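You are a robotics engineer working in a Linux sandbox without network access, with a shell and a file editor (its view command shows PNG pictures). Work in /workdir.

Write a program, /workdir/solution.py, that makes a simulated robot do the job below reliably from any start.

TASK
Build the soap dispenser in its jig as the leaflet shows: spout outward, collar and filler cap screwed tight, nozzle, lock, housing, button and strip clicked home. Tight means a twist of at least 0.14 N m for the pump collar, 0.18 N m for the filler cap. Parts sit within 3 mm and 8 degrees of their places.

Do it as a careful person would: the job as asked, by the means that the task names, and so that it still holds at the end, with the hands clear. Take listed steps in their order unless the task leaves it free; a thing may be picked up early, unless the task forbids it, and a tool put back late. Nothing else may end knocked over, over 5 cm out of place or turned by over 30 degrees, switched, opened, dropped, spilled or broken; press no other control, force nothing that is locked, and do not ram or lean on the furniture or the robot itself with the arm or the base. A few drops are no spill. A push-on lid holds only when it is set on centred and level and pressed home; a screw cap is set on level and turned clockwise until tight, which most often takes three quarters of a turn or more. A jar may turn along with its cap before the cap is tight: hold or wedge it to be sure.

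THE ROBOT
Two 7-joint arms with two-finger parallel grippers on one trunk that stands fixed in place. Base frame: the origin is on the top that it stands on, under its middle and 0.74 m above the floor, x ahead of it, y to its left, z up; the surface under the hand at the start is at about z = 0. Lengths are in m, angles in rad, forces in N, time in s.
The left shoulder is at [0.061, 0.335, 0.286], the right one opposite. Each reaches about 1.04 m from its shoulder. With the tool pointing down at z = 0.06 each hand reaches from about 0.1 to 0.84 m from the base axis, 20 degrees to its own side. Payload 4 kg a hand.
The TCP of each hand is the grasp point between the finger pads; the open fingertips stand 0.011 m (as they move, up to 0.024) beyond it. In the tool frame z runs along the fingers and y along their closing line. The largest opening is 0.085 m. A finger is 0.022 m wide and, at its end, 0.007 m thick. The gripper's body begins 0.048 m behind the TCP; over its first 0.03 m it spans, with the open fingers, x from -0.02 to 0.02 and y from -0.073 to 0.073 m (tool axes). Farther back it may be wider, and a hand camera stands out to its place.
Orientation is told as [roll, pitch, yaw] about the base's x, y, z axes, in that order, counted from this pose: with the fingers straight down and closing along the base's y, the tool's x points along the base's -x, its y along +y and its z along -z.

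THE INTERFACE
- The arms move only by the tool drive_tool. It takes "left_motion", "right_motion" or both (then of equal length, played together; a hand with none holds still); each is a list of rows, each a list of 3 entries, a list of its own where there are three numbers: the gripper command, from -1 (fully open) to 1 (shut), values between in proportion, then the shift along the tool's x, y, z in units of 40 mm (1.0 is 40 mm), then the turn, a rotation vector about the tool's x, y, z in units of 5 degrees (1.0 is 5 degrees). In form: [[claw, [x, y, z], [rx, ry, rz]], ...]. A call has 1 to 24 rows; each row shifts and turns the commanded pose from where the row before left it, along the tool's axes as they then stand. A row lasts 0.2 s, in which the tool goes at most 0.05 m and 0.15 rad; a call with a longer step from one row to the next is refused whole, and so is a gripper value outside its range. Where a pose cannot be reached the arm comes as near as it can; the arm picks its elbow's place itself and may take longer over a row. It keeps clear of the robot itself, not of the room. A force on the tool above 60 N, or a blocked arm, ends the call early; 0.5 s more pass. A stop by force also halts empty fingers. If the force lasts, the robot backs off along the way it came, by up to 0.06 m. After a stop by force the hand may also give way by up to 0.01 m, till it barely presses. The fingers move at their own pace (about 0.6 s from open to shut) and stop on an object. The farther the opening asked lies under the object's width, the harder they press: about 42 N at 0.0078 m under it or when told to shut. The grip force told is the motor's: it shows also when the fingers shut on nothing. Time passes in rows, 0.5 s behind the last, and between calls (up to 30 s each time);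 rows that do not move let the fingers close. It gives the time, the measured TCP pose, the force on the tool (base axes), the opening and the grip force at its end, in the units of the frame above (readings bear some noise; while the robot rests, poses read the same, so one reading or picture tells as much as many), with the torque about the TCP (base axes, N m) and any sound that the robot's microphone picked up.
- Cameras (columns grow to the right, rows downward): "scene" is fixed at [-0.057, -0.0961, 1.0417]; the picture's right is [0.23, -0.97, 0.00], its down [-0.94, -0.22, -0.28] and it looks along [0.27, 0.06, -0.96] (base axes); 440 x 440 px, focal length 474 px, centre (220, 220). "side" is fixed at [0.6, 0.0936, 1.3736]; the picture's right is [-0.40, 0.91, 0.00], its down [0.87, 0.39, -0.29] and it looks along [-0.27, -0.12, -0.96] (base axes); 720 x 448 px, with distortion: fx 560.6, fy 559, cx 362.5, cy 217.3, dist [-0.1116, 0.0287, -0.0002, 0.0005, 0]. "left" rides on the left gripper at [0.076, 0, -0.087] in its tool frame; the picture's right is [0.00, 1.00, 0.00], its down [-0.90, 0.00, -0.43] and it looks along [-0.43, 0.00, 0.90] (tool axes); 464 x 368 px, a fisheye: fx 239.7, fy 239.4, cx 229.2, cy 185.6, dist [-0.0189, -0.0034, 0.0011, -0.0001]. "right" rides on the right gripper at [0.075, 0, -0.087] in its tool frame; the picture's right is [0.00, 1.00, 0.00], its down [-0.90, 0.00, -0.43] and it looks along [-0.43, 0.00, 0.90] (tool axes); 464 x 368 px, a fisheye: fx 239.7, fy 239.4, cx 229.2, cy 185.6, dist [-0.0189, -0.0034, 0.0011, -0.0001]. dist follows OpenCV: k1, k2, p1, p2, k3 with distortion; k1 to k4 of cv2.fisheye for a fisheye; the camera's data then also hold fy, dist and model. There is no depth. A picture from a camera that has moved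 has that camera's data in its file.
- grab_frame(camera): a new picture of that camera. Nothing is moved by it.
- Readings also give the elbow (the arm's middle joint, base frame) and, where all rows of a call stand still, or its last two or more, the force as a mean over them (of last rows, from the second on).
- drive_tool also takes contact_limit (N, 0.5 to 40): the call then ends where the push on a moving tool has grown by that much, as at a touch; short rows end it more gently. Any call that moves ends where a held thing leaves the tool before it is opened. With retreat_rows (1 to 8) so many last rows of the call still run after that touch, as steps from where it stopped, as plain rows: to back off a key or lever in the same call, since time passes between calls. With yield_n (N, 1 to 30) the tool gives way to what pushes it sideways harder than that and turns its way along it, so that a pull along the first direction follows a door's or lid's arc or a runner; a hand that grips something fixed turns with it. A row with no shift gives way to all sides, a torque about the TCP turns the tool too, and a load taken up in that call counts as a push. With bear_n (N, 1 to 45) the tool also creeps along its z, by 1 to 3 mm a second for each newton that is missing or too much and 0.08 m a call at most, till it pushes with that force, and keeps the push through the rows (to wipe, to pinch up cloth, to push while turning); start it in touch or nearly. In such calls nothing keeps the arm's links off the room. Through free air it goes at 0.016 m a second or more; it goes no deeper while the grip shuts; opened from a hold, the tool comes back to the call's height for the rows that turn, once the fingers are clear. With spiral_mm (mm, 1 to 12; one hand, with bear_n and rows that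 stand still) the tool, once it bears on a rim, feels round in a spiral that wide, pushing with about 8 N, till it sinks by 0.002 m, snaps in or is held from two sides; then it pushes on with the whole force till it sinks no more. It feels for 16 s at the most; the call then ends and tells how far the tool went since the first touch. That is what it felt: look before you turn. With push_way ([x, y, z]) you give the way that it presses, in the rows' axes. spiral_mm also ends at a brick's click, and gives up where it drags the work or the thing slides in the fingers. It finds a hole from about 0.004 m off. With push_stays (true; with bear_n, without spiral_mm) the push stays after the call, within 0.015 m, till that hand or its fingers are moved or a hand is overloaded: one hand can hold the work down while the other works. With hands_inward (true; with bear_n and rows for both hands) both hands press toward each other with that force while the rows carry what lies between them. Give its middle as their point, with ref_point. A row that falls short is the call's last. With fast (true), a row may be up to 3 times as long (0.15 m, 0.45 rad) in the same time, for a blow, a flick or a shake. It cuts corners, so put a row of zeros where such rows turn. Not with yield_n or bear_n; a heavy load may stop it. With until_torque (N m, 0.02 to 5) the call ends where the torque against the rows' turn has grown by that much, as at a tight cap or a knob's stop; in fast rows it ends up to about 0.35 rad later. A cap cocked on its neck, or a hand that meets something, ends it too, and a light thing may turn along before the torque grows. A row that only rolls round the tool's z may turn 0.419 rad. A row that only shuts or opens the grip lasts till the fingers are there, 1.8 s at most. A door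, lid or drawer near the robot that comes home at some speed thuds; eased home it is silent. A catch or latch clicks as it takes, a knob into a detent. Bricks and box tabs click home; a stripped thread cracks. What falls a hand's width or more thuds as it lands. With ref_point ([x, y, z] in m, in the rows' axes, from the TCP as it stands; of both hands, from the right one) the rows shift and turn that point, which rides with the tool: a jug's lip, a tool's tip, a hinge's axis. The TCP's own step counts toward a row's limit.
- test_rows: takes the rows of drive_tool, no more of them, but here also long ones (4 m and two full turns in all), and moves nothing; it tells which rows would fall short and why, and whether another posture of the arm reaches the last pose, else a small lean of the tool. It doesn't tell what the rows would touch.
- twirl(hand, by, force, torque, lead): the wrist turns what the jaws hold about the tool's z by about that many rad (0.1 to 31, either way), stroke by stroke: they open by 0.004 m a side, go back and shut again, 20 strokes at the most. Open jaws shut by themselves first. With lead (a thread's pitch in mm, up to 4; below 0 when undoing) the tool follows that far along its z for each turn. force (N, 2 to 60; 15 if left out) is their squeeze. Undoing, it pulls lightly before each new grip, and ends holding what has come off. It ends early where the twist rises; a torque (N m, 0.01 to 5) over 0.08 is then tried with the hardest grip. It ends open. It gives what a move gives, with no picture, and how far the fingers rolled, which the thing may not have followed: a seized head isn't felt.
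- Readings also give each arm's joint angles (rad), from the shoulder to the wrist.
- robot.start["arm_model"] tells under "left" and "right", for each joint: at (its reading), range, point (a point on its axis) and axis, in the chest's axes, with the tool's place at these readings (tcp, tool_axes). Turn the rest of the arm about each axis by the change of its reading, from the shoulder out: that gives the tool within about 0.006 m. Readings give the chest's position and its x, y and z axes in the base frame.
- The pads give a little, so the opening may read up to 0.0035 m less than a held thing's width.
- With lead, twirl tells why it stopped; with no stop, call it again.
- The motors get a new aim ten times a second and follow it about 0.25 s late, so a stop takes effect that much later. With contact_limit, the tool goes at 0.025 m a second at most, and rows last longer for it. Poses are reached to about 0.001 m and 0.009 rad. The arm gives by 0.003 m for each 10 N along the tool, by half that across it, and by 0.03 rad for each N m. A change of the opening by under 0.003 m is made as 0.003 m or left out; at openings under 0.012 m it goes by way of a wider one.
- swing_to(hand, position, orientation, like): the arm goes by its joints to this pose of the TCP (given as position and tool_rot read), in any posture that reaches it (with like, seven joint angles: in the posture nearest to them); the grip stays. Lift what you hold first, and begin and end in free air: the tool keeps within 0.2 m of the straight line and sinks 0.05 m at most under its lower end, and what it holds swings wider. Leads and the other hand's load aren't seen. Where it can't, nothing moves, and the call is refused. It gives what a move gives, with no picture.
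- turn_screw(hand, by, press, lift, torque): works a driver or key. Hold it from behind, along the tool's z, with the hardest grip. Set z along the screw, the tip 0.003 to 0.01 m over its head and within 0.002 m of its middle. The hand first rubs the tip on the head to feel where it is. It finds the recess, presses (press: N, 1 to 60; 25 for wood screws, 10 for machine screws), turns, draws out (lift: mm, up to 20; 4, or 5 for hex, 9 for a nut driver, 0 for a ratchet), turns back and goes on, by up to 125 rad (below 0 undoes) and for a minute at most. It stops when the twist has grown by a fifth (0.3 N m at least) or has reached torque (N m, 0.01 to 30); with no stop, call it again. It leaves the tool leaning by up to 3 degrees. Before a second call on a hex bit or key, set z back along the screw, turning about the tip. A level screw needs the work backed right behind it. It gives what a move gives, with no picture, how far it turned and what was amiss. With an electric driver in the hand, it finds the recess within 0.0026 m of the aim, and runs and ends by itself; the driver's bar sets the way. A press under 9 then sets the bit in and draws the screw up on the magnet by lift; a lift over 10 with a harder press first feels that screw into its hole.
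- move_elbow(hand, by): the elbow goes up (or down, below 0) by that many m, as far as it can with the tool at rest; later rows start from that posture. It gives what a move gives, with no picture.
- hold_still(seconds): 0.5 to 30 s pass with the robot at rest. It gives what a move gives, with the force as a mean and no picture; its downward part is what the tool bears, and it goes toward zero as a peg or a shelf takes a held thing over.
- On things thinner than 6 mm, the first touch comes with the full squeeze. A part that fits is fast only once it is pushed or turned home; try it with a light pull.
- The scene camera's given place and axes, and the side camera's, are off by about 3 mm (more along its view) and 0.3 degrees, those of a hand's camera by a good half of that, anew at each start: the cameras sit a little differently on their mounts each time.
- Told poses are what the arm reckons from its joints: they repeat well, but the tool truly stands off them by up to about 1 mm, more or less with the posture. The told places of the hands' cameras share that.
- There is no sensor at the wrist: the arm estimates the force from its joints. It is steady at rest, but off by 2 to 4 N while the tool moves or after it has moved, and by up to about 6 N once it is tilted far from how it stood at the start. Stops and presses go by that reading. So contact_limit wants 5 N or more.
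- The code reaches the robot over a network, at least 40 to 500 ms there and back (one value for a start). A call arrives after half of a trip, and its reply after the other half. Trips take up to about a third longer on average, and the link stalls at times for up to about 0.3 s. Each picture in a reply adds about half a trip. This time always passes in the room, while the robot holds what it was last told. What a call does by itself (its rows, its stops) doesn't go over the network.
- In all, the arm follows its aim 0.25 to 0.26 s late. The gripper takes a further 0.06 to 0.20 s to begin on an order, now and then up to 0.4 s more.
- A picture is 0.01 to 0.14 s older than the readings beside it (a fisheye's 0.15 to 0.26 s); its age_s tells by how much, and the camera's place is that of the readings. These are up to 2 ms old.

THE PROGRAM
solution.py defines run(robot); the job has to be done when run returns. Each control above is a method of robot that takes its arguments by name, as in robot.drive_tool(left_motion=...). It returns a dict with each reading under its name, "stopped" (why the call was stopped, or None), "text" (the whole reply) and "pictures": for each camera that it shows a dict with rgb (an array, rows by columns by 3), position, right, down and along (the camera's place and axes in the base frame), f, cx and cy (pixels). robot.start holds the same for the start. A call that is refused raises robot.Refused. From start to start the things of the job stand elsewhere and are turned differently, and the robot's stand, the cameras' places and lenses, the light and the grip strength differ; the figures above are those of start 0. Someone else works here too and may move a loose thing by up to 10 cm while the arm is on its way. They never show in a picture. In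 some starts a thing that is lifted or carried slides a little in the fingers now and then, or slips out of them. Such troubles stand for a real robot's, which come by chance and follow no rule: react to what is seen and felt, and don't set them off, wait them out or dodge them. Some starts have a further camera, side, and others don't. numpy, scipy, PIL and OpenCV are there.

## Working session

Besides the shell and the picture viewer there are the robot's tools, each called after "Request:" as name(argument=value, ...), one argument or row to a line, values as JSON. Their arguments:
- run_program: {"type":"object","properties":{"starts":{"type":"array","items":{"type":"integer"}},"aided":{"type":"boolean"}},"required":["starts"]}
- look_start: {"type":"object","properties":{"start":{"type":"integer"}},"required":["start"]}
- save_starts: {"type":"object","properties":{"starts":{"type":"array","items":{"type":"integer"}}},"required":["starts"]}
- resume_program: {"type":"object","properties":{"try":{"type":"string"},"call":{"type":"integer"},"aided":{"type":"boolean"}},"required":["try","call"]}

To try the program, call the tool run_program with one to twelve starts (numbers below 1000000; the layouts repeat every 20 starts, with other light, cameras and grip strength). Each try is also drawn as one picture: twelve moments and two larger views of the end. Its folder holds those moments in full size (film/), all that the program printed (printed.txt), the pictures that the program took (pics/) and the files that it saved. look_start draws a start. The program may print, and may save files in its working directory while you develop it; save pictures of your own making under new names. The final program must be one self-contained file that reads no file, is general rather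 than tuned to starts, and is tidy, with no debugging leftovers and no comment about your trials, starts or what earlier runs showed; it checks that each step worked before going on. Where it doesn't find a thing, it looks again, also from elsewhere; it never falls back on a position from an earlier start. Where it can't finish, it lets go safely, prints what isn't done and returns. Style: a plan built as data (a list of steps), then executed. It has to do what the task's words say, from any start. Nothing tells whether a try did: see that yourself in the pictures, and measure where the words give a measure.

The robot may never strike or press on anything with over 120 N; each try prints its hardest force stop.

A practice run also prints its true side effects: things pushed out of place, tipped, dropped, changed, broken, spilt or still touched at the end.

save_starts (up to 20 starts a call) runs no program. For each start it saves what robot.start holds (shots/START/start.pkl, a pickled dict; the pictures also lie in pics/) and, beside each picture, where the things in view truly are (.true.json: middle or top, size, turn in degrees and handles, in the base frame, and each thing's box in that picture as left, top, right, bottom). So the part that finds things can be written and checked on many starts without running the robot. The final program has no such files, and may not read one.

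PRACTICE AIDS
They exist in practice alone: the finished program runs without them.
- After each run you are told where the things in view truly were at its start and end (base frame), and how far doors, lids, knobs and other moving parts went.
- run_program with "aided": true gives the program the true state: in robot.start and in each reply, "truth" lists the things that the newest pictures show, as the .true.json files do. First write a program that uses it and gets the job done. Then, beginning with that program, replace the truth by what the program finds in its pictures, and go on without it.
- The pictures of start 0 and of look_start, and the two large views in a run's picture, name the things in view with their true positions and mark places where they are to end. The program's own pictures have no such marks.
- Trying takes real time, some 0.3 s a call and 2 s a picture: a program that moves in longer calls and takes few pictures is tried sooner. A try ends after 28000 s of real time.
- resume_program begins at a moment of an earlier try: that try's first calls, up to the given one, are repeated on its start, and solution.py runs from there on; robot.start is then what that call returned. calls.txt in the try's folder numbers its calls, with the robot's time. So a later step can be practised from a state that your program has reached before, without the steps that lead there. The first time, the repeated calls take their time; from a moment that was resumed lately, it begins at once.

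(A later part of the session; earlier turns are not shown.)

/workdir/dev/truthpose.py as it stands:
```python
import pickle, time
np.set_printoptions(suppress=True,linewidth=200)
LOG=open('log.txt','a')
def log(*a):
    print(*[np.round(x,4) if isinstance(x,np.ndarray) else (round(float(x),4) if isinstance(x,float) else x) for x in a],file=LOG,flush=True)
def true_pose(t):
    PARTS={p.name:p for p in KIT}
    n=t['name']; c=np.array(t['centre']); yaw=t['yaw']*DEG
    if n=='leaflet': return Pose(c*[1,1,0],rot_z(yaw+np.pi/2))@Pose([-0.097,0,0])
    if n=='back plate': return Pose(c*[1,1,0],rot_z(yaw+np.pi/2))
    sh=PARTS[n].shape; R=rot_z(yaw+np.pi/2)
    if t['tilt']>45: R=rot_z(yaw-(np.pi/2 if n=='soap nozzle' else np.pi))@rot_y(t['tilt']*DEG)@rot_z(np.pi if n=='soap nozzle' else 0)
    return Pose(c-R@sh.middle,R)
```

```bash
cd /workdir; ls; wc -l src/*; cat src/j_grip.py
```

```text
__pycache__
build.sh
dev
pics
runs
shots
solution.py
src
start0
   118 src/a_geometry.py
   157 src/b_arm.py
   124 src/c_drive.py
   157 src/d_shapes.py
   216 src/e_camera.py
   108 src/f_parts.py
    57 src/g_bench.py
   380 src/h_find.py
   180 src/i_move.py
   195 src/j_grip.py
   234 src/k_scout.py
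   252 src/l_work.py
    30 src/m_plan.py
  2208 total


# ---------------------------------------------------------------- choosing grips

LEANS = np.array([0, 10, -10, 20, -20, 35, -35, 45, -45, 55, -55]) * DEG
PAD_PLACES = [(0.0, 0.005), (0.0067, 0.0043), (-0.0067, 0.0043)]
FINGER_GAP, TABLE_GAP = 0.0008, 0.001
APPROACH, LANDING_HEIGHT, MOST_DROP = 0.07, 0.016, 0.0065
EASY, NO_PROGRESS = 6.5, 8.0
UPRIGHT, MOST_LEAN = 4 * DEG, 58 * DEG
SPOTS = lattice((0.17, 0.57), (-0.3, 0.32), (0, 0), 0.02)[::2]


@dataclass
class Grip:
    """How a hand takes a part. If the part is only to be moved, landing is the tool's pose for setting it down."""
    hand: str
    tool: Pose
    load: Load
    opening: float
    landing: Pose = None


def lowest(tool, width):
    """The heights of the fingers and of the rest of the hand."""
    return [tool(points)[:, 2].min() for points in hand_shape(round(width, 3))]


def righting(load, tilt):
    """The tool's lean that stands a load up, or lays one that is upside down on its side; None if there is none."""
    up = load.pose.R[:, 2]
    lean = np.arctan2(up[0], -up[2])
    if tilt > 125 * DEG:
        lean -= np.copysign(np.pi / 2, lean)
    return lean if abs(up[1]) < 0.25 and abs(lean) < MOST_LEAN + load.part.rights else None


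def setting_down(load, lean):
    """The tool's pose, at a lean, when its load or a finger rests on the origin, and how far the load then drops.

    The pose is None if that is too far, or if the hand is too near the mat.
    """
    rest, shape = Pose(R=pointing_down(0, lean)) @ load.pose, load.part.shape
    hold = Pose(-np.r_[rest(shape.middle)[:2], rest(shape.points)[:, 2].min()], pointing_down(0, lean))
    fingers, body = lowest(hold, load.width)
    drop = max(0.0, 0.5 * TABLE_GAP - fingers)
    return hold.raised(drop) if drop < MOST_DROP and body + drop > BODY_GAP else None, drop


def closing_along(line):
    """Tool axes that close along a line, or level if it is nearly so, with the fingers as far down as they go."""
    y = unit(line * [1, 1, abs(line[2]) > 0.25])
    z = unit(y * y[2] - UP)
    return np.stack([np.cross(y, z), y, z], 1)


def pinches(part, pose):
    """The ways to pinch a part as it rests, as cost, tool pose, load and pose for setting down."""
    itself = Room(part.shape.blocks(pose))
    for rank, (middle, axis, width) in enumerate(part.pinches):
        for turn in part.turns if part.ways else part.turns[:1 if axis == 2 else 12]:
            line = (pose @ turn).R[:, axis]
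            slope = abs(line[2])
            if slope > (0.7 if part.ways or axis == 2 else 0.14):
                continue
            for side, lean, (x, inset) in product((1, -1), LEANS, PAD_PLACES):
                axes = closing_along(side * line) @ rot_y(lean)
                tool = Pose((pose @ turn)(middle) - axes @ [x, 0, tip_depth(width) - inset], axes)
                fingers, body = lowest(tool, width)
                short = max(0.0, TABLE_GAP - fingers)
                tool = tool.raised(short)
                if short > 0.003 or body < BODY_GAP or min(itself.hand_gaps(tool, width + 0.008)) < 0.0012:
                    continue
                cost = abs(lean) + np.interp(short, (0, 0.0015, 0.003), (0, 0.45, 1.8)) + 40 * abs(x) + 2 * slope + 0.7 * rank
                load = Load(part, tool.inv() @ pose, width)
                ends, stand = [(NO_PROGRESS, lean)], righting(load, pose.tilt)
                if stand is not None and pose.tilt > UPRIGHT:
                    end = np.clip(stand, -MOST_LEAN, MOST_LEAN)
                    ends.append((3.5 * ((stand - end) / part.rights) ** 2, end))
                for more, end in ends:
                    hold, drop = setting_down(load, end)
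                    if hold:
                        yield cost + more + 250 * drop, tool, load, hold


class Planner:
    """Finds grips that keep clear of the other things, and that differ from those tried in vain."""

    def __init__(self, mover):
        self.mover, self.bench = mover, mover.bench
        self.tried = []

    def choose(self, part, seat, hands):
        """A grip that takes a part to its seat; failing that, one that stands it up or makes room, or None."""
        def helps(rest):
            return self.direct(part, rest, seat, SIDES) or any(self.takes(part, rest, SIDES, EASY))

        grip = self.direct(part, self.bench.loose[part], seat, hands) or self.shifting(part, hands, helps)
        for neighbour in self.neighbours(part):
            grip = grip or self.shifting(neighbour, hands)
        return grip

    def neighbours(self, part):
        points = self.bench.loose[part](part.shape.points)
        gaps = {other: Room(other.shape.blocks(pose)).gap(points)
                for other, pose in self.bench.loose.items() if other is not part}
        return sorted((other for other in gaps if gaps[other] < 0.06), key=gaps.get)

    def access(self, hand, room, tool, width):
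        """The cost, the opening and the joint angles with which a hand comes down round a part; None if it cannot."""
        if not room.posture(hand, [tool]):
            return None
        closed, found = room.hand_gaps(tool, width), []
        for spread in (0.016, 0.008):
            opening = min(width + spread, FULL_OPENING)
            fingers, body = np.minimum(closed, room.hand_gaps(tool, opening))
            if fingers > FINGER_GAP and body > BODY_GAP:
                found.append((np.interp(fingers, (0, 0.003, 0.008), (12, 2.5, 0)) + np.interp(body, (0, 0.02), (2, 0))
                              + 150 * (0.016 - spread), opening))
        high = found and tool.moved(APPROACH * room.way_out(tool, width))
        posture = high and room.posture(hand, [high, tool])
        if not posture or room.hand_gaps(high, width)[1] < TRAVEL_GAP + 0.004:
            return None
        cost, opening = min(found)
        cost += 3 * sum(side == hand and length(tool.p - pose.p) < 0.03 and tool.angle_to(pose) < 0.3
                        for side, pose in self.tried)
        cost += 4 * max(0, WRIST_BEND - posture[1][5])
        return cost + 0.3 * self.mover.parked(hand) + 4 * max(0, -SIDES[hand] * tool.p[1]), opening, posture[1]

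    def direct(self, part, pose, seat, hands):
        """The grip from straight above by which an upright part goes to its seat, or None."""
        if pose.tilt > UPRIGHT:
            return None
        found = []
        for hand, side in product(hands, (1,) if part.spins else (1, -1)):
            room = self.mover.room(hand, but=part)
            hold = Pose(UP * (part.tip + tip_depth(part.width)), pointing_down(side * np.pi / 2))
            posture = room.posture(hand, [(seat @ hold).raised(APPROACH), seat @ hold])
            for turn in part.turns if posture else ():
                access = self.access(hand, room, pose @ turn @ hold, part.width)
                if access and access[0] < NO_PROGRESS:
                    cost, opening, joints = access
                    cost += (0.3 * abs(joints - posture[1]).max() + 0.3 * abs(posture[1][6])
                             + 0.5 * abs(wrap((pose @ turn).yaw - seat.yaw)))
                    found.append((cost, Grip(hand, pose @ turn @ hold, Load(part, hold.inv(), part.width), opening)))
        return min(found, key=first)[1] if found else None

    def takes(self, part, pose, hands, most=np.inf):
        """The pinches that a hand can get at, as cost, grip, pose for setting down and joint angles."""
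        rooms = {hand: self.mover.room(hand, but=part) for hand in hands}
        for cost, tool, load, hold in pinches(part, pose):
            for hand in hands if cost < most else ():
                access = self.access(hand, rooms[hand], tool, load.width)
                if access and cost + access[0] < most:
                    yield cost + access[0], Grip(hand, tool, load, access[1]), hold, access[2]

    def shifting(self, part, hands, helps=None):
        """A grip that takes a part to a roomy spot, and sets it down upright if it can."""
        kinds, found = {}, [(np.inf, None)]
        for take in sorted(self.takes(part, self.bench.loose[part], hands), key=first):
            grip, hold = take[1:3]
            kinds.setdefault((grip.hand, *np.round(4 * grip.tool.R).flat, round(4 * hold.R[2, 0])), take)
        for cost, grip, hold, joints in list(kinds.values())[:24]:
            if cost + 1.5 < min(found, key=first)[0]:
                traveller = Traveller(grip.hand, grip.tool, joints, grip.load.width, grip.load)
                more, grip.landing = self.landing(traveller, hold, helps)
                found.append((cost + more, grip))
        return min(found, key=first)[1]

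    def spots(self, room, near, radius):
        """Places on the mat with that much room round them, the nearest first."""
        found = []
        for spot in sorted(SPOTS + [0, self.bench.board.p[1], 0], key=lambda spot: length(spot - near)):
            if (all(length(spot - other) > 0.035 for other in found) and room.gap(spot[None]) > radius
                    and all(length(spot[:2] - SHOULDER[:2] * [1, side]) > 0.29 for side in (1, -1))):
                found.append(spot)
        return found

    def landing(self, traveller, hold, helps=None):
        """The cost and the tool's pose for setting a load down on a roomy spot, in a way that helps if that is asked."""
        hand, load, here = traveller.hand, traveller.load, traveller.pose.p
        room, found, failed = self.mover.room(hand, but=load.part), [], []
        for spot in self.spots(room, here, 0.028 + length((hold(load.points))[:, :2]).max()):
            for yaw in range(0, 360, 15 if hold.tilt < 130 * DEG else 30) if len(found) < 80 else ():
                goal = Pose(spot, rot_z(yaw * DEG)) @ hold
                if access := self.access(hand, room, goal, load.width):
                    turn = abs(access[2] - traveller.joints).max()
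                    found.append((access[0] + turn + 3 * length(spot - here), yaw, goal))
        for cost, yaw, goal in sorted(found, key=first):
            if failed.count(yaw) < 2:
                if ((helps is None or helps(load.part.dropped(goal @ load.pose)))
                        and traveller.route(room, goal.raised(LANDING_HEIGHT), swung=True)):
                    return cost, goal
                failed.append(yaw)
        return np.inf, None
```

```bash
cd /workdir; cat /tmp/p4.py; cat /tmp/p3.py; cat dev/inject.py; cat build.sh
```

```text
exec(open('/tmp/p3.py').read().split("if __name__")[0])
_sh=Planner.shifting
def shifting(self,part,hands,helps=None):
    T=sorted(self.takes(part,self.bench.loose[part],hands),key=first)
    print('takes',part.name,self.bench.loose[part].p,round(self.bench.loose[part].yaw/DEG),[(round(float(t[0]),1),t[1].hand[0],round(180-t[1].tool.tilt/DEG),round(180-t[2].tilt/DEG)) for t in T[:6]])
    return _sh(self,part,hands,helps)
Planner.shifting=shifting
_ld=Planner.landing
def landing(self,tr,hold,helps=None):
    r=_ld(self,tr,hold,helps); print('    landing',tr.hand,round(180-hold.tilt/DEG),round(r[0],1),r[1] and r[1].p, '' if r[1] else _ld(self,tr,hold)[0])
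    if not r[1]:
        room=self.mover.room(tr.hand,but=tr.load.part); S=self.spots(room,tr.pose.p,0.028 + length((hold(tr.load.points))[:, :2]).max())
        A=[g for s in S for y in range(0,360,15) for g in [Pose(s,rot_z(y*DEG))@hold] if self.access(tr.hand,room,g,tr.load.width)]
        print('       spots',len(S),'accessible',len(A),'camera z',hold((0.09,0,-0.1))[2],'q',tr.joints,'climbs',[bool(c) for c in tr.climbs(room,tr.pose,True)])
    return r
Planner.landing=landing
print(one(eval(sys.argv[1])))
exec(open('/workdir/dev/case.py').read())
sys.path.insert(0,'/workdir/dev'); from truth import load
_s=open('/workdir/dev/truthpose.py').read(); exec(_s[_s.index('def true_pose'):])
JIGS=eval(open('/workdir/dev/jigs.txt').read())
_s=open('/workdir/dev/mock.py').read(); exec(_s[_s.index('def layout'):_s.index('def bearings')])
def one(a):
    i,j,seed=a; st=PLAN[i]; part=st.part; rest=part.sides[j]; rng=np.random.default_rng(seed*1000+i*20+j); S=int(rng.integers(20))
    B=Bench(); B.board,B.leaflet,B.loose=layout(S); B.plate=B.board
    B.seated={s.part:s.seat for s in PLAN[:i]}; B.loose={p:P for p,P in B.loose.items() if p not in B.seated and p is not part}
    while 1:
        P=Pose((rng.uniform(.15,.55),B.board.p[1]+rng.uniform(-.3,.35),0),rot_z(rng.uniform(0,7)))@rest
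        if Room(B.blocks()).gap(P(part.shape.points))>0.001: break
    gap=Room(B.blocks()).gap(P(part.shape.points))
    B.loose[part]=tidied(part,P); pl=Planner(Mover(FakeRig,B)); out=[]; t0=time.time()
    for k in range(8):
        g=pl.choose(part,seat_of(B,part),SIDES)
        if g is None: out.append('NONE'); break
        if g.landing is None: break
        p=g.load.part; Q=g.landing@g.load.pose; B.loose[p]=tidied(p,p.dropped(Q)); pl.tried+= [(g.hand,g.tool),(g.hand,g.landing)]
        out.append('%s%s w%.0f L%.0f/%.0f t%.0f>%.0f'%(p.name.split()[1]+':' if p is not part else '',g.hand[0],g.load.width/MM,180-g.tool.tilt/DEG,180-g.landing.tilt/DEG,Q.tilt/DEG,B.loose[p].tilt/DEG))
    else: out.append('LOOP')
    return '%s S%d %s %d/%d %s rel %s gap %.0f cpu%.0f %s'%(a,S,part.name.split()[1],round(rest.tilt/DEG),round(np.arctan2(rest.R[2,0],rest.R[2,1])/DEG),np.round(P.p[:2],2),np.round((P.p-B.board.p)[:2],2),gap/MM,time.time()-t0,'; '.join(out))
if __name__=='__main__':
    from multiprocessing import Pool
    names=sys.argv[2:]
    A=[(i,j,s) for s in eval(sys.argv[1]) for i,st in enumerate(PLAN) for j,r in enumerate(st.part.sides) if r.tilt>.1 and (not names or st.part.name.split()[1] in names) and round(r.tilt/DEG) not in (53,126)]
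    with Pool(2) as p:
        for s in p.imap_unordered(one,A): print(s,flush=True)

# dev only: drops a carried part now and then
INJ = {'rng': None, 'p': 0.25, 'count': {}}
_proceed = Mover.proceed
def proceed(self, arm, goal):
    if INJ['rng'] is None:
        s = self.rig.robot.start
        INJ['rng'] = np.random.default_rng(int(abs(s["left_position"][0] * 1e6 + s["right_position"][1] * 1e7)) + SEED)
    rng = INJ['rng']
    if arm.load and not getattr(arm.load, 'judged', 0):
        arm.load.judged = 1
        name = arm.load.part.name
        if rng.random() < INJ['p'] and INJ['count'].get(name, 0) < 1:
            route = Traveller.of(arm).route(self.room(arm.hand), goal, swung=True)
            if route:
                path = route.up + route.across[:max(2, min(14, int(len(route.across) * rng.uniform(0.1, 0.9))))]
                if len(path) > 2 and arm.in_reach(path):
                    INJ['count'][name] = 1
                    arm.go(*path[:-2], step=0.049)
                    rows = arm.rows(path[-2:-1], 0.03); arm.aim = path[-2]
                    arm.claw = float(1 - 2 * (arm.load.width + 0.005) / FULL_OPENING)
                    arm.drive(rows + arm.rows(path[-1:], 0.03), path[-1])
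                    arm.jaws(0.0)
                    t = next((t for t in self.rig.readings.get('truth', []) if t['name'] == name), None)
                    log('INJECT', name, arm.aim.p, t and (np.round((t['centre'] - self.bench.board.p) * 1000), t['tilt']))
                    raise Slipped("INJECTED")
    return _proceed(self, arm, goal)
Mover.proceed = proceed
SEED = 0
#!/bin/bash
# dev build: with logs;  "final": without
cd /workdir
if [ "$1" = final ]; then cat src/*.py | grep -vE "^\s*(log\(|trace = \[\]|trace\.append)" > solution.py
else cat src/*.py dev/hooks.py $@ > solution.py; fi
python3 -m py_compile solution.py && wc -l solution.py
```

```bash
cd /workdir; cat src/f_parts.py src/g_bench.py src/l_work.py src/m_plan.py; grep -n -A14 "^def tidied" src/h_find.py
```

```text
# ---------------------------------------------------------------- the workplace and the kit, in mm

ROBOT = Shape(post(53, 0, 85), brick(96, 32, 75, 130, (-24, 0, 0)), brick(111, 30, 100, 1200, (-89, 0, 0)),
              *[post(50, 0, 340, at=(60, 330 * side, 0)) for side in SIDES.values()])
BOARD = Shape(brick(56, 150, 0, 10), Solid([(34.7, 10), (39.7, 10), (39.7, 16), (34.7, 16)], box=(0, 92)),
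              *[post(3.9, 10, 11.5, at=(46 * i, 140.4 * j, 0)) for i, j in CORNERS])
PLATE = Shape(brick(33, 125, 10, 14),
              Solid([(25.5, 14), (29.7, 14), (29.7, 37.4), (27.9, 37.4), (25.5, 33)], (0, -32.35, 0), (0, 37.6)),
              brick(25.5, 3, 14, 24, (0, -77, 0)),
              Solid([(17.4, 14), (26, 14), (26, 19.8), (23.2, 26.2), (19.25, 26.2), (17.4, 21.8)], (0, 70.3, 0), (0, 0)),
              Solid([(8.1, 14), (11.4, 14), (11.4, 26.6), (8.9, 26.6), (8.1, 24.5)], (0, -113.4, 0)),
              Solid([(0, 14), (3.8, 14), (3.8, 21.5), (3.1, 23), (0, 23)], (0, 112.8, 0)),
              Solid([(0, 14), (5.6, 14), (5.6, 21), (5.0, 22), (0, 22)], (0, 9.6, 0)))
LEAFLET_FACE = brick(160, 210, -4, 0, (89.5, 0, 132.6), rot_y(-56 * DEG))
LEAFLET = Shape(LEAFLET_FACE, brick(92, 210, 0, 3, (101, 0, 0)), brick(45, 210, 0, 130, (148, 0, 0)))
SURROUNDINGS = [upright_block((0.375, 1), (-2, 2), (0, 2)), upright_block((-1, 1), (0.61, 1), (0, 2)),
                upright_block((0.15, 1), (-1, -0.42), (0, 0.28))]
MAT = upright_block((-2, 2), (-2, 2), (-1, 0))
OWN_SIDE = (-0.37, 0.6)


class Part:
    """A part, in a frame on its underside whose x is the line on which the fingers close on it.

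    tone: its colour as View.tone tells it; ways: how many ways round it fits, 0 if it is round;
    width: what the pads span; tip: the fingertips' height on it; squeeze: how much less the jaws are told;
    lying: how else it may be laid out, as (tilt, spin); pinches: how it is taken to be moved, the best way first,
    as (middle, axis, width); rights: the tilt from which it rocks back onto its foot;
    reversible: it fits either way up; spins: the pads do not set its turn, which matters; mirrors: it is shiny.
    """

    def __init__(self, name, solids, tone, ways, width, tip, squeeze=10, lying=(), pinches=(),
                 rights=20, reversible=False, spins=False, mirrors=False):
        self.name, self.shape, self.tone = name, Shape(*solids), np.array(tone)
        self.ways, self.width, self.tip, self.squeeze = ways, width * MM, tip * MM, squeeze * MM
        self.turns = [Pose(R=rot_z(a)) for a in np.linspace(0, 2 * np.pi, ways or 24, endpoint=False)]
        self.pinches = [(np.array(middle) * MM, axis, span * MM)
                        for middle, axis, span in pinches or [((0, 0, tip + 4), 0, width)]]
        self.rights, self.reversible, self.spins, self.mirrors = rights * DEG, reversible, spins, mirrors
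        self.rests = [self.resting(tilt * DEG, spin * DEG) for tilt, spin in [(0, 0), *lying]]

    def outline(self, pose):
        """The points that span what shows of the part; on its side, a shiny one mirrors the mat at its flanks."""
        return self.shape.points * ([0.8, 0.8, 1] if self.mirrors and abs(pose.R[2, 2]) < 0.7 else 1)

    def resting(self, tilt, spin):
        pose = Pose(R=rot_x(tilt) @ rot_z(spin))
        return pose.moved(-np.r_[pose(self.shape.middle)[:2], pose(self.shape.points)[:, 2].min()])

    @cached_property
    def sides(self):
        """The different rests into which the part can fall."""
        found = []
        for up in -self.shape.undersides:
            rest = self.resting(np.arccos(np.clip(up[2], -1, 1)), np.arctan2(*up[:2]) * (self.ways > 0))
            if not (self.reversible and up[2] < -0.9) and all((rest @ turn).R[2] @ other.R[2] < 0.985
                                                              for turn, other in product(self.turns, found)):
                found.append(rest)
        return found

    def dropped(self, pose):
        """Where the part comes to rest when it is let go on the mat."""
        down = -UP if pose.tilt < self.rights else min(self.shape.undersides, key=lambda way: way @ pose.R[2])
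        axis = np.cross(UP, pose.R @ down)
        rest = Pose(R=rot_about(unit(axis) * np.arctan2(length(axis), -down @ pose.R[2])) @ pose.R)
        return rest.moved(np.r_[(pose(self.shape.middle) - rest(self.shape.middle))[:2],
                                -rest(self.shape.points)[:, 2].min()])


SEAL = Part("tank seal", [post(11.8, 0, 10, 6.2)], (0.61, -0.55, 0.05), 0, 22.9, 6, squeeze=1,
            pinches=[((0, 0, 8), 0, 22.9), ((0, 0, 5), 2, 10)], reversible=True)
LOCK = Part("lock barrel", [Solid([(0, 0), (7.9, 0), (7.9, 26), (9.9, 26), (9.9, 32), (2.7, 32), (2.7, 26), (0, 26)])],
            (0.2, 0.1, 0.25), 0, 19.7, 23, lying=[(85.6, 0)],
            pinches=[((0, 0, 29), 0, 19.7), ((0, 0, 16), 2, 32), ((0, 0, 13), 0, 15.8)], mirrors=True)
NOZZLE = Part("soap nozzle", [Solid([(4, 0), (7.4, 0), (7.4, 25), (0, 25), (0, 10), (4, 10)]),
                              post(3.6, 0, 19, at=(0, 0, 19), turn=rot_x(-np.pi / 2))],
              (0.18, 0.13, -0.5), 1, 14.8, 12, lying=[(90, 101), (90, -101)],
              pinches=[((0, 5.8, 19), 1, 26.4), ((0, 0, 12.5), 2, 25), ((0, 0, 16), 0, 14.8)], spins=True)
BODY = Part("pump body", [brick(17.1, 17.1, 0, 27), post(12.4, 27, 39.5, 8.8)], (0.24, 0.09, 0.5), 4, 33.9, 16,
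            pinches=[((0, 0, 18), 0, 33.9), ((0, 0, 35), 0, 24.8), ((0, 0, 8), 0, 33.9)])
VALVE = Part("check valve", [Solid([(0, 0), (8.4, 0), (8.4, 3), (4.1, 3), (4.1, 19.5), (0, 19.5)])],
             (1.1, 0.0, -0.2), 0, 8.1, 15, rights=38,
             pinches=[((0, 0, 10), 0, 8.1), ((0, 0, 16), 0, 8.1), ((0, 0, 1.5), 0, 16.8)])
SPRING = Part("pump spring", [post(8, 0, 21, 6.2)], (0.2, 0.1, 0.0), 0, 15.9, 15, squeeze=2,
              pinches=[((0, 0, 15), 0, 15.9)], reversible=True)
PISTON = Part("blue piston", [Solid([(0, 0), (8.4, 0), (8.4, 9.5), (4, 9.5), (4, 38), (0, 38)])],
              (-0.27, 0.53, -0.15), 0, 8.1, 26,
              pinches=[((0, 0, 23), 0, 8.1), ((0, 0, 6), 0, 16.8), ((0, 0, 32), 0, 8.1)])
COLLAR = Part("pump collar", [Solid([(13, 0), (16.9, 0), (16.9, 14), (4.5, 14), (4.5, 12), (13, 12)])],
              (0.23, 0.11, 0.7), 0, 33.4, 3, pinches=[((0, 0, 7), 0, 33.4), ((0, 0, 7), 2, 14)])
HOUSING = Part("pump housing", [Solid([(26, 0), (29, 0), (29, 48), (0, 48), (0, 45), (26, 45)], box=(0, 0)),
                                post(5.8, 44.9, 48.1)], (0.2, 0.16, -0.5), 4, 58, 33,
               pinches=[((0, 0, 26), 0, 58), ((0, 0, 37), 0, 58), ((0, 0, 14), 0, 58)])
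BUTTON = Part("push button", [Solid([(4.3, 0), (22, 0), (22, 13.5), (20.6, 15), (0, 15), (0, 10), (4.3, 10)])],
              (0.21, 0.14, 0.3), 0, 43.5, 3, pinches=[((0, 0, 7), 0, 43.5), ((0, 0, 7.5), 2, 15)])
TANK = Part("soap tank", [brick(25.1, 62.7, 0, 39.5), post(13.5, 39.5, 55.5, 9.3, at=(0, -41.5, 0)),
                          post(2.6, 39.5, 44.5), post(2.6, 39.5, 44.5, at=(0, 45.3, 0))], (0.25, 0.11, 0.8), 1, 49.9, 24,
            pinches=[*[((0, y, 24), 0, 49.9) for y in (0, 25, -25)], ((0, -41.5, 51), 1, 27),
                     ((10, 22, 20), 2, 39.5), ((-10, 22, 20), 2, 39.5)])
STRIP = Part("front strip", [brick(14, 36, 0, 11), brick(11.3, 33.3, 10.8, 11.1)], (0.2, 0.15, 0.05), 2, 28.1, 3,
             pinches=[((0, 0, 6), 0, 28.1), ((0, 0, 6), 1, 72), ((0, 22, 6), 0, 28.1), ((0, 0, 5.5), 2, 11)])
SIEVE = Part("filler sieve", [Solid([(0, 0), (8.7, 0), (8.7, 14), (12.5, 14), (12.5, 21), (7.7, 21), (7, 3), (0, 3)])],
             (-0.33, -0.25, 0.05), 0, 24.6, 16, pinches=[((0, 0, 17.5), 0, 24.6), ((0, 0, 7), 0, 17.4)])
CAP = Part("filler cap", [Solid([(14.5, 0), (18.1, 0), (18.1, 18), (0, 18), (0, 15), (14.5, 15)])],
           (0.49, 0.28, 0.67), 0, 35.7, 6, pinches=[((0, 0, 9), 0, 35.7), ((0, 0, 9), 2, 18)])
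KIT = [SEAL, LOCK, NOZZLE, BODY, VALVE, SPRING, PISTON, COLLAR, HOUSING, BUTTON, TANK, STRIP, SIEVE, CAP]


# ---------------------------------------------------------------- what is known of the workplace

class Bench:
    """The jig, the leaflet and the parts: loose ones in the base frame, seated ones in the plate's.

    upset: the parts that may lie any way up; astray: where parts were last before they went missing;
    mistaken: the places where a close look did not bear a part out.
    """

    def __init__(self):
        self.board = self.plate = self.leaflet = None
        self.loose, self.seated, self.astray = {}, {}, {}
        self.upset, self.mistaken = set(), []

    def lose(self, part):
        self.astray[part] = self.loose.pop(part)(part.shape.middle)

    def drop(self, part, place):
        self.astray[part] = place
        self.upset.add(part)

    def doubts(self, part, place):
        return sum(other is part and length((spot - place)[:2]) < 0.025 for other, spot in self.mistaken)

    def missing(self):
        return [part for part in KIT if part not in self.loose and part not in self.seated]

    def lies_in(self, step):
        """Whether a loose part rests in its seat."""
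        pose, home = self.loose[step.part], self.plate @ step.seat
        turned = step.part.ways and abs(wrap(pose.yaw - home.yaw, 2 * np.pi / step.part.ways)) > 6 * DEG
        return length(pose.p - home.p) < 0.004 and pose.tilt < 8 * DEG and not turned

    def owns(self, point):
        """Whether a place lies on this workplace, and not on the neighbour's."""
        x, y, _ = self.board.inv()(point)
        return x < 0.375 and OWN_SIDE[0] < y < OWN_SIDE[1]

    def assembly(self):
        return [(PLATE, Pose())] + [(part.shape, pose) for part, pose in self.seated.items()]

    def fixtures(self):
        found = [(ROBOT, Pose())]
        if self.board is not None:
            found += [(BOARD, self.board)] + [(shape, self.plate @ pose) for shape, pose in self.assembly()]
        return found + ([] if self.leaflet is None else [(LEAFLET, self.leaflet)])

    def things(self, but=None):
        return self.fixtures() + [(part.shape, pose) for part, pose in self.loose.items() if part is not but]

    def blocks(self, but=None):
        blocks = [block for shape, pose in self.things(but) for block in shape.blocks(pose)]
        if self.board is not None:
            blocks += [Block(self.board @ block.pose, block.half) for block in SURROUNDINGS]
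        return blocks


# ---------------------------------------------------------------- fitting the parts

CLICK_FORCE = 30.0
TWIST = 0.33
NUDGES = np.array([(0, 0, 0), (0, 1, 0), (0, -1, 0), (1, 0, 0), (-1, 0, 0),
                   (1, 1.5, 0), (-1, -1.5, 0), (1, -1.5, 0), (-1, 1.5, 0), (0, 2.8, 0), (0, -2.8, 0)]) * MM
ATTEMPTS = 8


class Step:
    """One part and how it is fastened; lengths in mm.

    at: its underside's place on the plate; meets: the height above that at which it can first touch;
    free: the height down to which it goes without force; host: the part that takes it;
    feel: the push, in N, that shows that it is held up; spread: how far the jaws open to let it go;
    lead: its thread's pitch.
    """

    def __init__(self, part, how, at, meets, free, host=None, feel=11.0, spread=12, lead=0.0):
        self.part, self.how, self.host, self.feel, self.lead = part, how, host, feel, lead
        self.seat = Pose(np.array(at) * MM)
        self.meets, self.free, self.spread = meets * MM, free * MM, spread * MM


class Worker:
    """Carries out the steps."""

    def __init__(self, robot):
        self.rig, self.bench = Rig(robot), Bench()
        self.mover = Mover(self.rig, self.bench)
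        self.scout, self.planner = Scout(self.mover), Planner(self.mover)
        self.regrips = []

    def persist(self, what, action, *arguments):
        """Tries an action till it works; each new attempt begins with free hands."""
        for attempt in range(ATTEMPTS):
            try:
                if attempt:
                    self.free_hands()
                action(*arguments)
                return True
            except Trouble as trouble:
                print(f"{what}: {trouble}")
                log('TROUBLE', what, trouble)
        return False

    def free_hands(self):
        """Lifts the hands clear, and sets down what they hold."""
        for arm in self.rig.arms.values():
            arm.rest()
            arm.aim = arm.pose
            if arm.load and not arm.holds:
                self.bench.drop(arm.load.part, (arm.pose @ arm.load.pose)(arm.load.part.shape.middle))
                self.let_go(arm, arm.load.width + 0.012, 0.0)
            self.mover.rise(arm, 0.13 - arm.aim.p[2])
            if arm.load:
                self.set_aside(arm)

    def set_aside(self, arm):
        for lean in (righting(arm.load, 0.0) or 0.0, *LEANS):
            hold = setting_down(arm.load, lean)[0]
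            goal = hold and self.planner.landing(Traveller.of(arm), hold)[1]
            if goal:
                return self.put(arm, goal)
        raise Trouble("there is no room to set the part down")

    def withdraw(self):
        self.free_hands()
        for hand in SIDES:
            self.mover.park(hand)

    def fit(self, step):
        """Brings a part into its seat and fastens it, and then looks whether it is there."""
        if step.part not in self.bench.seated:
            arm = self.fetch(step)
            if arm:
                home = self.insert(arm, step, self.line_up(arm, step))
                getattr(self, step.how)(arm, step, home)
            self.bench.seated[step.part] = step.seat
        self.scout.confirm(step)
        self.planner.tried.clear()

    def fetch(self, step):
        """The arm that holds a part ready for its seat, after standing it up or freeing it if need be.

        None if the part has fallen into its seat and needs no fastening.
        """
        bench, scout, planner = self.bench, self.scout, self.planner
        for _ in range(8):
            scout.find(step.part)
            if step.how == "leave" and bench.lies_in(step):
                del bench.loose[step.part]
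                return None
            seat = bench.plate @ step.seat
            rough = planner.choose(step.part, seat, SIDES)
            if rough is None:
                bench.lose(step.part)
                raise Trouble("the fingers cannot get at it")
            arm = self.mover.take(rough.hand)
            if not scout.inspect(arm, rough.load.part, rough.tool.yaw) or step.part not in bench.loose:
                continue
            grip = planner.choose(step.part, seat, [arm.hand])
            if grip is None or grip.load.part is not rough.load.part or bench.lies_in(step) and step.how == "leave":
                planner.tried.append((arm.hand, rough.tool))
                continue
            self.pick(self.mover.take(arm.hand), grip)
            if grip.landing is None:
                return arm
            self.put(arm, grip.landing)
        raise Trouble("it could not be made ready")

    def pick(self, arm, grip):
        bench, part, width = self.bench, grip.load.part, grip.load.width
        log('pick', part.name, arm.hand, 'moving' if grip.landing else '', grip.tool.p, grip.tool.yaw / DEG, 180 - grip.tool.tilt / DEG, grip.opening, width)
        self.planner.tried.append((arm.hand, grip.tool))
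        arm.jaws(grip.opening)
        clear = max(0.04, HEADROOM + 0.004 - lowest(grip.tool, width)[0])
        self.mover.travel(arm, self.mover.over(arm, grip.tool, clear))
        arm.go(grip.tool, step=0.005, contact_limit=10)
        arm.jaws(max(0.0, width - (min(part.squeeze, 0.0034) if grip.landing else part.squeeze)))
        log('   width', arm.width, width, arm.reading('gripper_force'), (arm.pose.p - grip.tool.p) / MM)
        load, support = Load(part, grip.load.pose.moved(arm.pose.inv()(grip.tool.p) * [1, 0, 1]), width), 1.0
        if arm.grips(width) and grip.landing is None:
            view = arm.look()
            load, support = in_hand(view, spun(view, bench, load), play(y=1.5), play(0.3, 0.5, 0.7))
            log('   held', (load.pose.p - grip.load.pose.p) / MM, 'sup', support, error(part, arm.pose @ load.pose))
        if not arm.grips(width) or support < 0.15:
            if arm.holds and not arm.grips(width) and part.mirrors:
                self.scout.refuted[part] = bench.loose[part].R[:, 2]
            self.let_go(arm, grip.opening, clear)
            raise Trouble("the fingers did not close on it as expected")
        del bench.loose[part]
        self.scout.refuted.pop(part, None)
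        arm.load, arm.clicked = load, False
        self.mover.rise(arm, 0.02)

    def put(self, arm, goal):
        """Lowers a load till the mat bears it, and lets go."""
        part, pose = arm.load.part, goal @ arm.load.pose
        self.planner.tried.append((arm.hand, goal))
        self.mover.travel(arm, goal.raised(LANDING_HEIGHT))
        self.lower(arm, goal, -0.008, 3.5)
        self.ease(arm)
        self.bench.loose[part] = tidied(part, part.dropped(pose))
        self.let_go(arm, arm.width + 0.014, goal.p[2] + APPROACH - arm.aim.p[2])

    @staticmethod
    def ease(arm):
        """Takes the push off."""
        arm.go(Pose(arm.pose.p - UP * MM, arm.pose.R).at_least(arm.aim.p[2]), step=0.004)

    def let_go(self, arm, opening, rise):
        arm.load = None
        arm.jaws(opening)
        self.mover.rise(arm, rise)

    def line_up(self, arm, step):
        """Brings the part just over its seat, and gives the tool's pose at which it is home."""
        def seat_in(view):
            return self.scout.seat(view, step, [(step.part.shape, view.tool @ arm.load.pose)])

        view = self.scout.beside_jig(arm, self.bench.plate @ step.seat @ arm.load.pose.inv())
        seen, support = in_hand(view, spun(view, self.bench, arm.load), play(y=4), play(0.8, 0.5, 0.4))
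        log('   beside', support, (seen.pose.p - arm.load.pose.p) / MM, error(step.part, arm.pose @ arm.load.pose))
        if support > 0.27 and length((seen.pose.p - arm.load.pose.p)[::2]) < 0.0015:
            arm.load.pose = arm.load.pose.towards(seen.pose, 0.6)
        elif self.regrips.count(step) < 2:
            self.regrips.append(step)
            raise Trouble("it seems to have shifted in the fingers")
        seat = seat_in(view)
        self.mover.travel(arm, (seat @ arm.load.pose.inv()).raised(step.meets + 0.006))
        view = arm.look()
        arm.load = spun(view, self.bench, arm.load)
        again = seat_in(view)
        log('   again', (again.p - seat.p) / MM, 'pose', (arm.pose.p - arm.aim.p) / MM, error(step.part, arm.pose @ arm.load.pose))
        return seat.towards(again, 0.6) @ arm.load.pose.inv()

    @staticmethod
    def lower(arm, home, depth, most, stride=0.002, steady=False):
        """Lowers the aim step by step to a depth, till the push grows too much or a catch clicks; gives the height.

        A push bends the arm aside; if steady, the aim makes up for that.
        """
        idle, height = arm.force[2], arm.aim.p[2] - home.p[2]
        trace = []
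        while height > depth + 1e-4 and arm.force[2] - idle < most and not arm.clicked:
            height = max(depth, height - stride)
            shift = np.clip((arm.aim.p - arm.pose.p) * [1, 1, 0], -0.004, 0.004)
            tilt = np.clip(turn_vector(arm.aim.R @ arm.pose.R.T) * [1, 1, 0], -0.04, 0.04)
            arm.go(Pose(home.p + steady * shift + UP * height, rot_about(steady * tilt) @ home.R), step=0.001)
            trace.append('%.0f:%.1f[%.1f,%.1f](%.0f,%.0f,%.0f)' % (height / MM, *((arm.pose.p - home.p)[[2, 0, 1]] / MM), *arm.force))
            if steady and arm.pose.p[2] < home.p[2] - 0.002:
                break
        log('     ', ' '.join(trace), 'CLICK' * arm.clicked)
        return arm.pose.p[2] - home.p[2]

    def insert(self, arm, step, home):
        """Lowers the part into its seat; where it stands on a rim, it is tried a little to the side."""
        for nudge in NUDGES:
            aim = home.moved(nudge)
            arm.go(aim.raised(arm.aim.p[2] - aim.p[2]), step=0.001)
            height = self.lower(arm, aim, step.free - 0.003, step.feel, 0.002 + 0.001 * (step.feel > 8))
            if arm.clicked or height < min(step.free + 0.0025, step.meets - 0.0015):
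                return aim
            arm.go(aim.raised(height + 0.003), step=0.004)
        raise Trouble("it does not go into its seat")

    def leave(self, arm, step, home):
        self.ease(arm)
        self.let_go(arm, step.part.width + step.spread, 0.04)

    def press(self, arm, home):
        """Pushes straight down from where the hand is till a catch clicks."""
        self.lower(arm, Pose([*arm.pose.p[:2], home.p[2]], home.R), -0.022, CLICK_FORCE, steady=True)

    def click(self, arm, step, home):
        """Pushes the part home in the grip or, if it slides in the grip, with the fingertips."""
        self.press(arm, home)
        self.bench.drop(step.part, home.p)
        self.leave(arm, step, home)
        if not arm.clicked:
            opening = max(0.0, step.part.width - 0.028)
            top = Pose([*home.p[:2], step.seat.p[2] + step.part.shape.high[2] + tip_depth(opening)], home.R)
            arm.go(top.raised(step.meets + 0.01), step=0.01)
            arm.jaws(opening)
            self.press(arm, top)
            arm.go(top.raised(0.03), step=0.005)
        if not arm.clicked:
            raise Trouble("it does not click home")

    def twirl(self, arm, **how):
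        reply = self.rig.call("twirl", hand=arm.hand, force=20, **how)
        arm.aim = arm.pose
        log('   twirl', reply.get('fingers rolled'), reply['stopped'], arm.pose.p, arm.width, arm.joints)
        return abs(reply["fingers rolled"]), "twist" in (reply["stopped"] or "")

    def screw(self, arm, step, home):
        """Turns the part till it is tight; one that jams early is cocked, and is undone again."""
        load, arm.load, thread = arm.load, None, 2 * np.pi * step.free / MM / step.lead
        self.bench.drop(step.part, home.p)
        turned, tight = 0.0, False
        while not tight and turned < 2.5 * thread:
            more, tight = self.twirl(arm, by=24, torque=TWIST, lead=step.lead)
            turned += max(more, 1.0)
        if tight and turned < 0.6 * thread:
            self.twirl(arm, by=-turned - np.pi, lead=-step.lead)
            tight = False
        self.let_go(arm, load.width + step.spread, 0.04)
        if not tight:
            raise Trouble("it does not screw down tight")


# ---------------------------------------------------------------- the job

PLAN = [
    Step(SEAL, "leave", (0, 9.6, 14), meets=8, free=7, spread=2.6),
    Step(LOCK, "click", (0, -113.4, 14), meets=12.6, free=7),
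    Step(NOZZLE, "click", (0, 112.8, 14), meets=9, free=5),
    Step(BODY, "leave", (0, 70.3, 14), meets=12.2, free=0),
    Step(VALVE, "leave", (0, 70.3, 19), meets=35, free=25, host=BODY),
    Step(SPRING, "leave", (0, 70.3, 22), meets=32, free=22, host=BODY),
    Step(PISTON, "leave", (0, 70.3, 43), meets=11, free=0, host=BODY),
    Step(COLLAR, "screw", (0, 70.3, 43), meets=28, free=6, host=PISTON, lead=2.0),
    Step(HOUSING, "click", (0, 70.3, 14), meets=25, free=2),
    Step(BUTTON, "click", (0, 70.3, 72.5), meets=11, free=1, host=PISTON),
    Step(TANK, "leave", (0, -32.4, 24), meets=13.4, free=0, feel=5),
    Step(STRIP, "click", (0, -9.8, 64), meets=4.3, free=1, host=TANK),
    Step(SIEVE, "leave", (0, -73.9, 66.3), meets=13, free=0, host=TANK),
    Step(CAP, "screw", (0, -73.9, 72.5), meets=15, free=5.5, host=TANK, lead=2.5),
]


def run(robot):
    worker = Worker(robot)
    todo = list(PLAN)
    if worker.persist("arms", worker.mover.draw_in) and worker.persist("jig", worker.scout.get_bearings):
        while todo and worker.persist(todo[0].part.name, worker.fit, todo[0]):
            todo.pop(0)
    worker.persist("hands", worker.withdraw)
    print("Not done: " + ", ".join(step.part.name for step in todo) if todo else "The dispenser is built.")
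300:def tidied(part, pose):
301-    """The same pose, but a round part has its x level and a reversible one its top up."""
302-    up = pose.R[:, 2] * (-1 if part.reversible and pose.tilt > np.pi / 2 + 0.01 else 1)
303-    tilt, yaw = np.arccos(np.clip(up[2], -1, 1)), np.arctan2(up[0], -up[1])
304-    return Pose(pose(part.shape.middle), pose.R if part.ways else rot_z(yaw) @ rot_x(tilt)) @ Pose(-part.shape.middle)
305-
306-
307-class Locator:
308-    """Finds a part's pose in views from several sides, by its outline and then by its edges.
309-
310-    A part lies on the mat on a stable side, or it is propped by something else; it neither floats nor sinks in.
311-    """
312-
313-    def __init__(self, spotters, bench, part):
314-        self.spotters, self.part, self.others = spotters, part, bench.things(but=part)
```

```bash
cd /workdir; export OMP_NUM_THREADS=1 OPENBLAS_NUM_THREADS=1; cat dev/case.py | head -30; time python3 /tmp/p4.py '(6,0,0)' 2>&1 | cut -c1-260 | head -60
```

```text
exec(open('/workdir/dev/shots.py').read())
import time,sys
class FakeArm:
    def __init__(s,h): s.aim=PARK[h]
class FakeRig: arms={h:FakeArm(h) for h in SIDES}
def cases(d):
    f='/workdir/runs/'+d+'/benches.pkl'
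    return pickle.load(open(f,'rb')) if os.path.exists(f) else []
def bench_of(c):
    B=Bench(); B.board=Pose(*c['board']); B.plate=Pose(*c['plate']); B.leaflet=c['leaflet'] and Pose(*c['leaflet'])
    B.loose={PARTS[n]:Pose(*P) for n,P in c['loose'].items()}
    B.seated={st.part:st.seat for st in PLAN if st.part.name in c['seated']}
    return B
def spotters_of(r,c,B):
    V=[r.view(k) for k in c['views']]; nj=len(V)-3
    sp=[Spotter(v,B,r.view(c['record'][i]) if i<nj else None) for i,v in enumerate(V)]
    for s in sp: s.strike_parts(B.loose.items())
    return sp
def truth_of(sp,name):
    return next((s.view.truth[name] for s in sp[::-1] if name in s.view.truth),None)
def seat_of(B,part): return B.plate@next(st.seat for st in PLAN if st.part is part)
def describe(g):
    return g and '%s %s %s lean %.0f w %.1f'%(g.load.part.name,g.hand,'direct' if g.landing is None else 'land tilt %.0f'%((g.landing@g.load.pose).tilt/DEG),180-g.tool.tilt/DEG,g.load.width/MM)
def locate(sp,B,part,place): return Locator(sp,B,part).fits(place)
takes blue piston [ 0.19 -0.16  0.01] 82 [(8.9, 'l', 0, 0), (8.9, 'l', 0, 0), (9.0, 'r', 20, 20), (9.2, 'l', 0, 0), (9.2, 'l', 0, 0), (9.4, 'l', 10, 10)]
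    landing left 0 2.3 [0.37 0.16 0.03] 
    landing left 0 2.3 [0.37 0.16 0.03] 
    landing right 20 3.3 [0.31 0.18 0.03] 
    landing left 10 2.3 [0.37 0.15 0.03] 
    landing left 10 2.3 [0.37 0.15 0.03] 
    landing right 35 3.5 [0.35 0.2  0.03] 
takes blue piston [0.38 0.18 0.01] 151 [(8.3, 'l', 0, 0), (8.6, 'l', 0, 0), (8.7, 'l', 10, 10), (8.9, 'r', 0, 0), (9.0, 'l', 0, 0), (9.0, 'l', 20, 20)]
    landing left 0 0.4 [0.37 0.16 0.03] 
takes blue piston [0.38 0.18 0.01] 151 [(8.9, 'r', 0, 0), (9.0, 'l', 20, 20), (9.0, 'l', 20, 20), (9.2, 'r', 0, 0), (9.4, 'r', 10, 10), (9.4, 'l', 35, 35)]
    landing right 0 1.0 [0.37 0.16 0.03] 
takes blue piston [0.38 0.18 0.01] 151 [(9.0, 'l', 20, 20), (9.0, 'l', 20, 20), (9.4, 'l', 35, 35), (9.4, 'l', 35, 35), (9.6, 'l', 20, 20), (9.6, 'l', 20, 20)]
    landing left 20 0.4 [0.37 0.16 0.03] 
takes blue piston [0.38 0.18 0.01] 151 [(9.0, 'l', 20, 20), (9.4, 'l', 35, 35), (9.6, 'l', 20, 20), (9.6, 'l', 20, 20), (9.6, 'l', 20, 20), (9.6, 'l', 20, 20)]
    landing left 20 0.4 [0.37 0.16 0.03] 
takes blue piston [0.38 0.18 0.01] 151 [(9.6, 'l', 20, 20), (9.6, 'l', 20, 20), (9.6, 'l', 20, 20), (9.6, 'l', 20, 20), (9.6, 'l', 45, 45), (9.6, 'l', 45, 45)]
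    landing left 20 0.4 [0.37 0.17 0.03] 
takes blue piston [0.38 0.18 0.01] 151 [(9.6, 'l', 20, 20), (9.6, 'l', 20, 20), (9.6, 'l', 45, 45), (9.6, 'l', 45, 45), (10.1, 'l', 45, 45), (10.1, 'l', 45, 45)]
    landing left 20 0.4 [0.37 0.17 0.03] 
takes blue piston [0.38 0.18 0.01] 151 [(9.6, 'l', 45, 45), (9.6, 'l', 45, 45), (10.1, 'l', 45, 45), (10.1, 'l', 45, 45), (10.4, 'r', 20, 20), (10.4, 'r', 20, 20)]
    landing left 45 2.0 [0.33 0.18 0.03] 
    landing left 45 0.6 [0.41 0.2  0.03] 
(6, 0, 0) S6 piston 99/0 [ 0.19 -0.16] rel [-0.07 -0.14] gap 17 cpu30 l w8 L0/0 t99>99; l w8 L0/0 t99>99; r w8 L0/0 t99>99; l w8 L20/20 t99>99; l w8 L20/20 t99>99; l w17 L20/20 t99>99; l w17 L20/20 t99>99; l w8 L45/45 t99>99; LOOP
real	0m30.103s
user	0m29.567s
sys	0m0.452s
```

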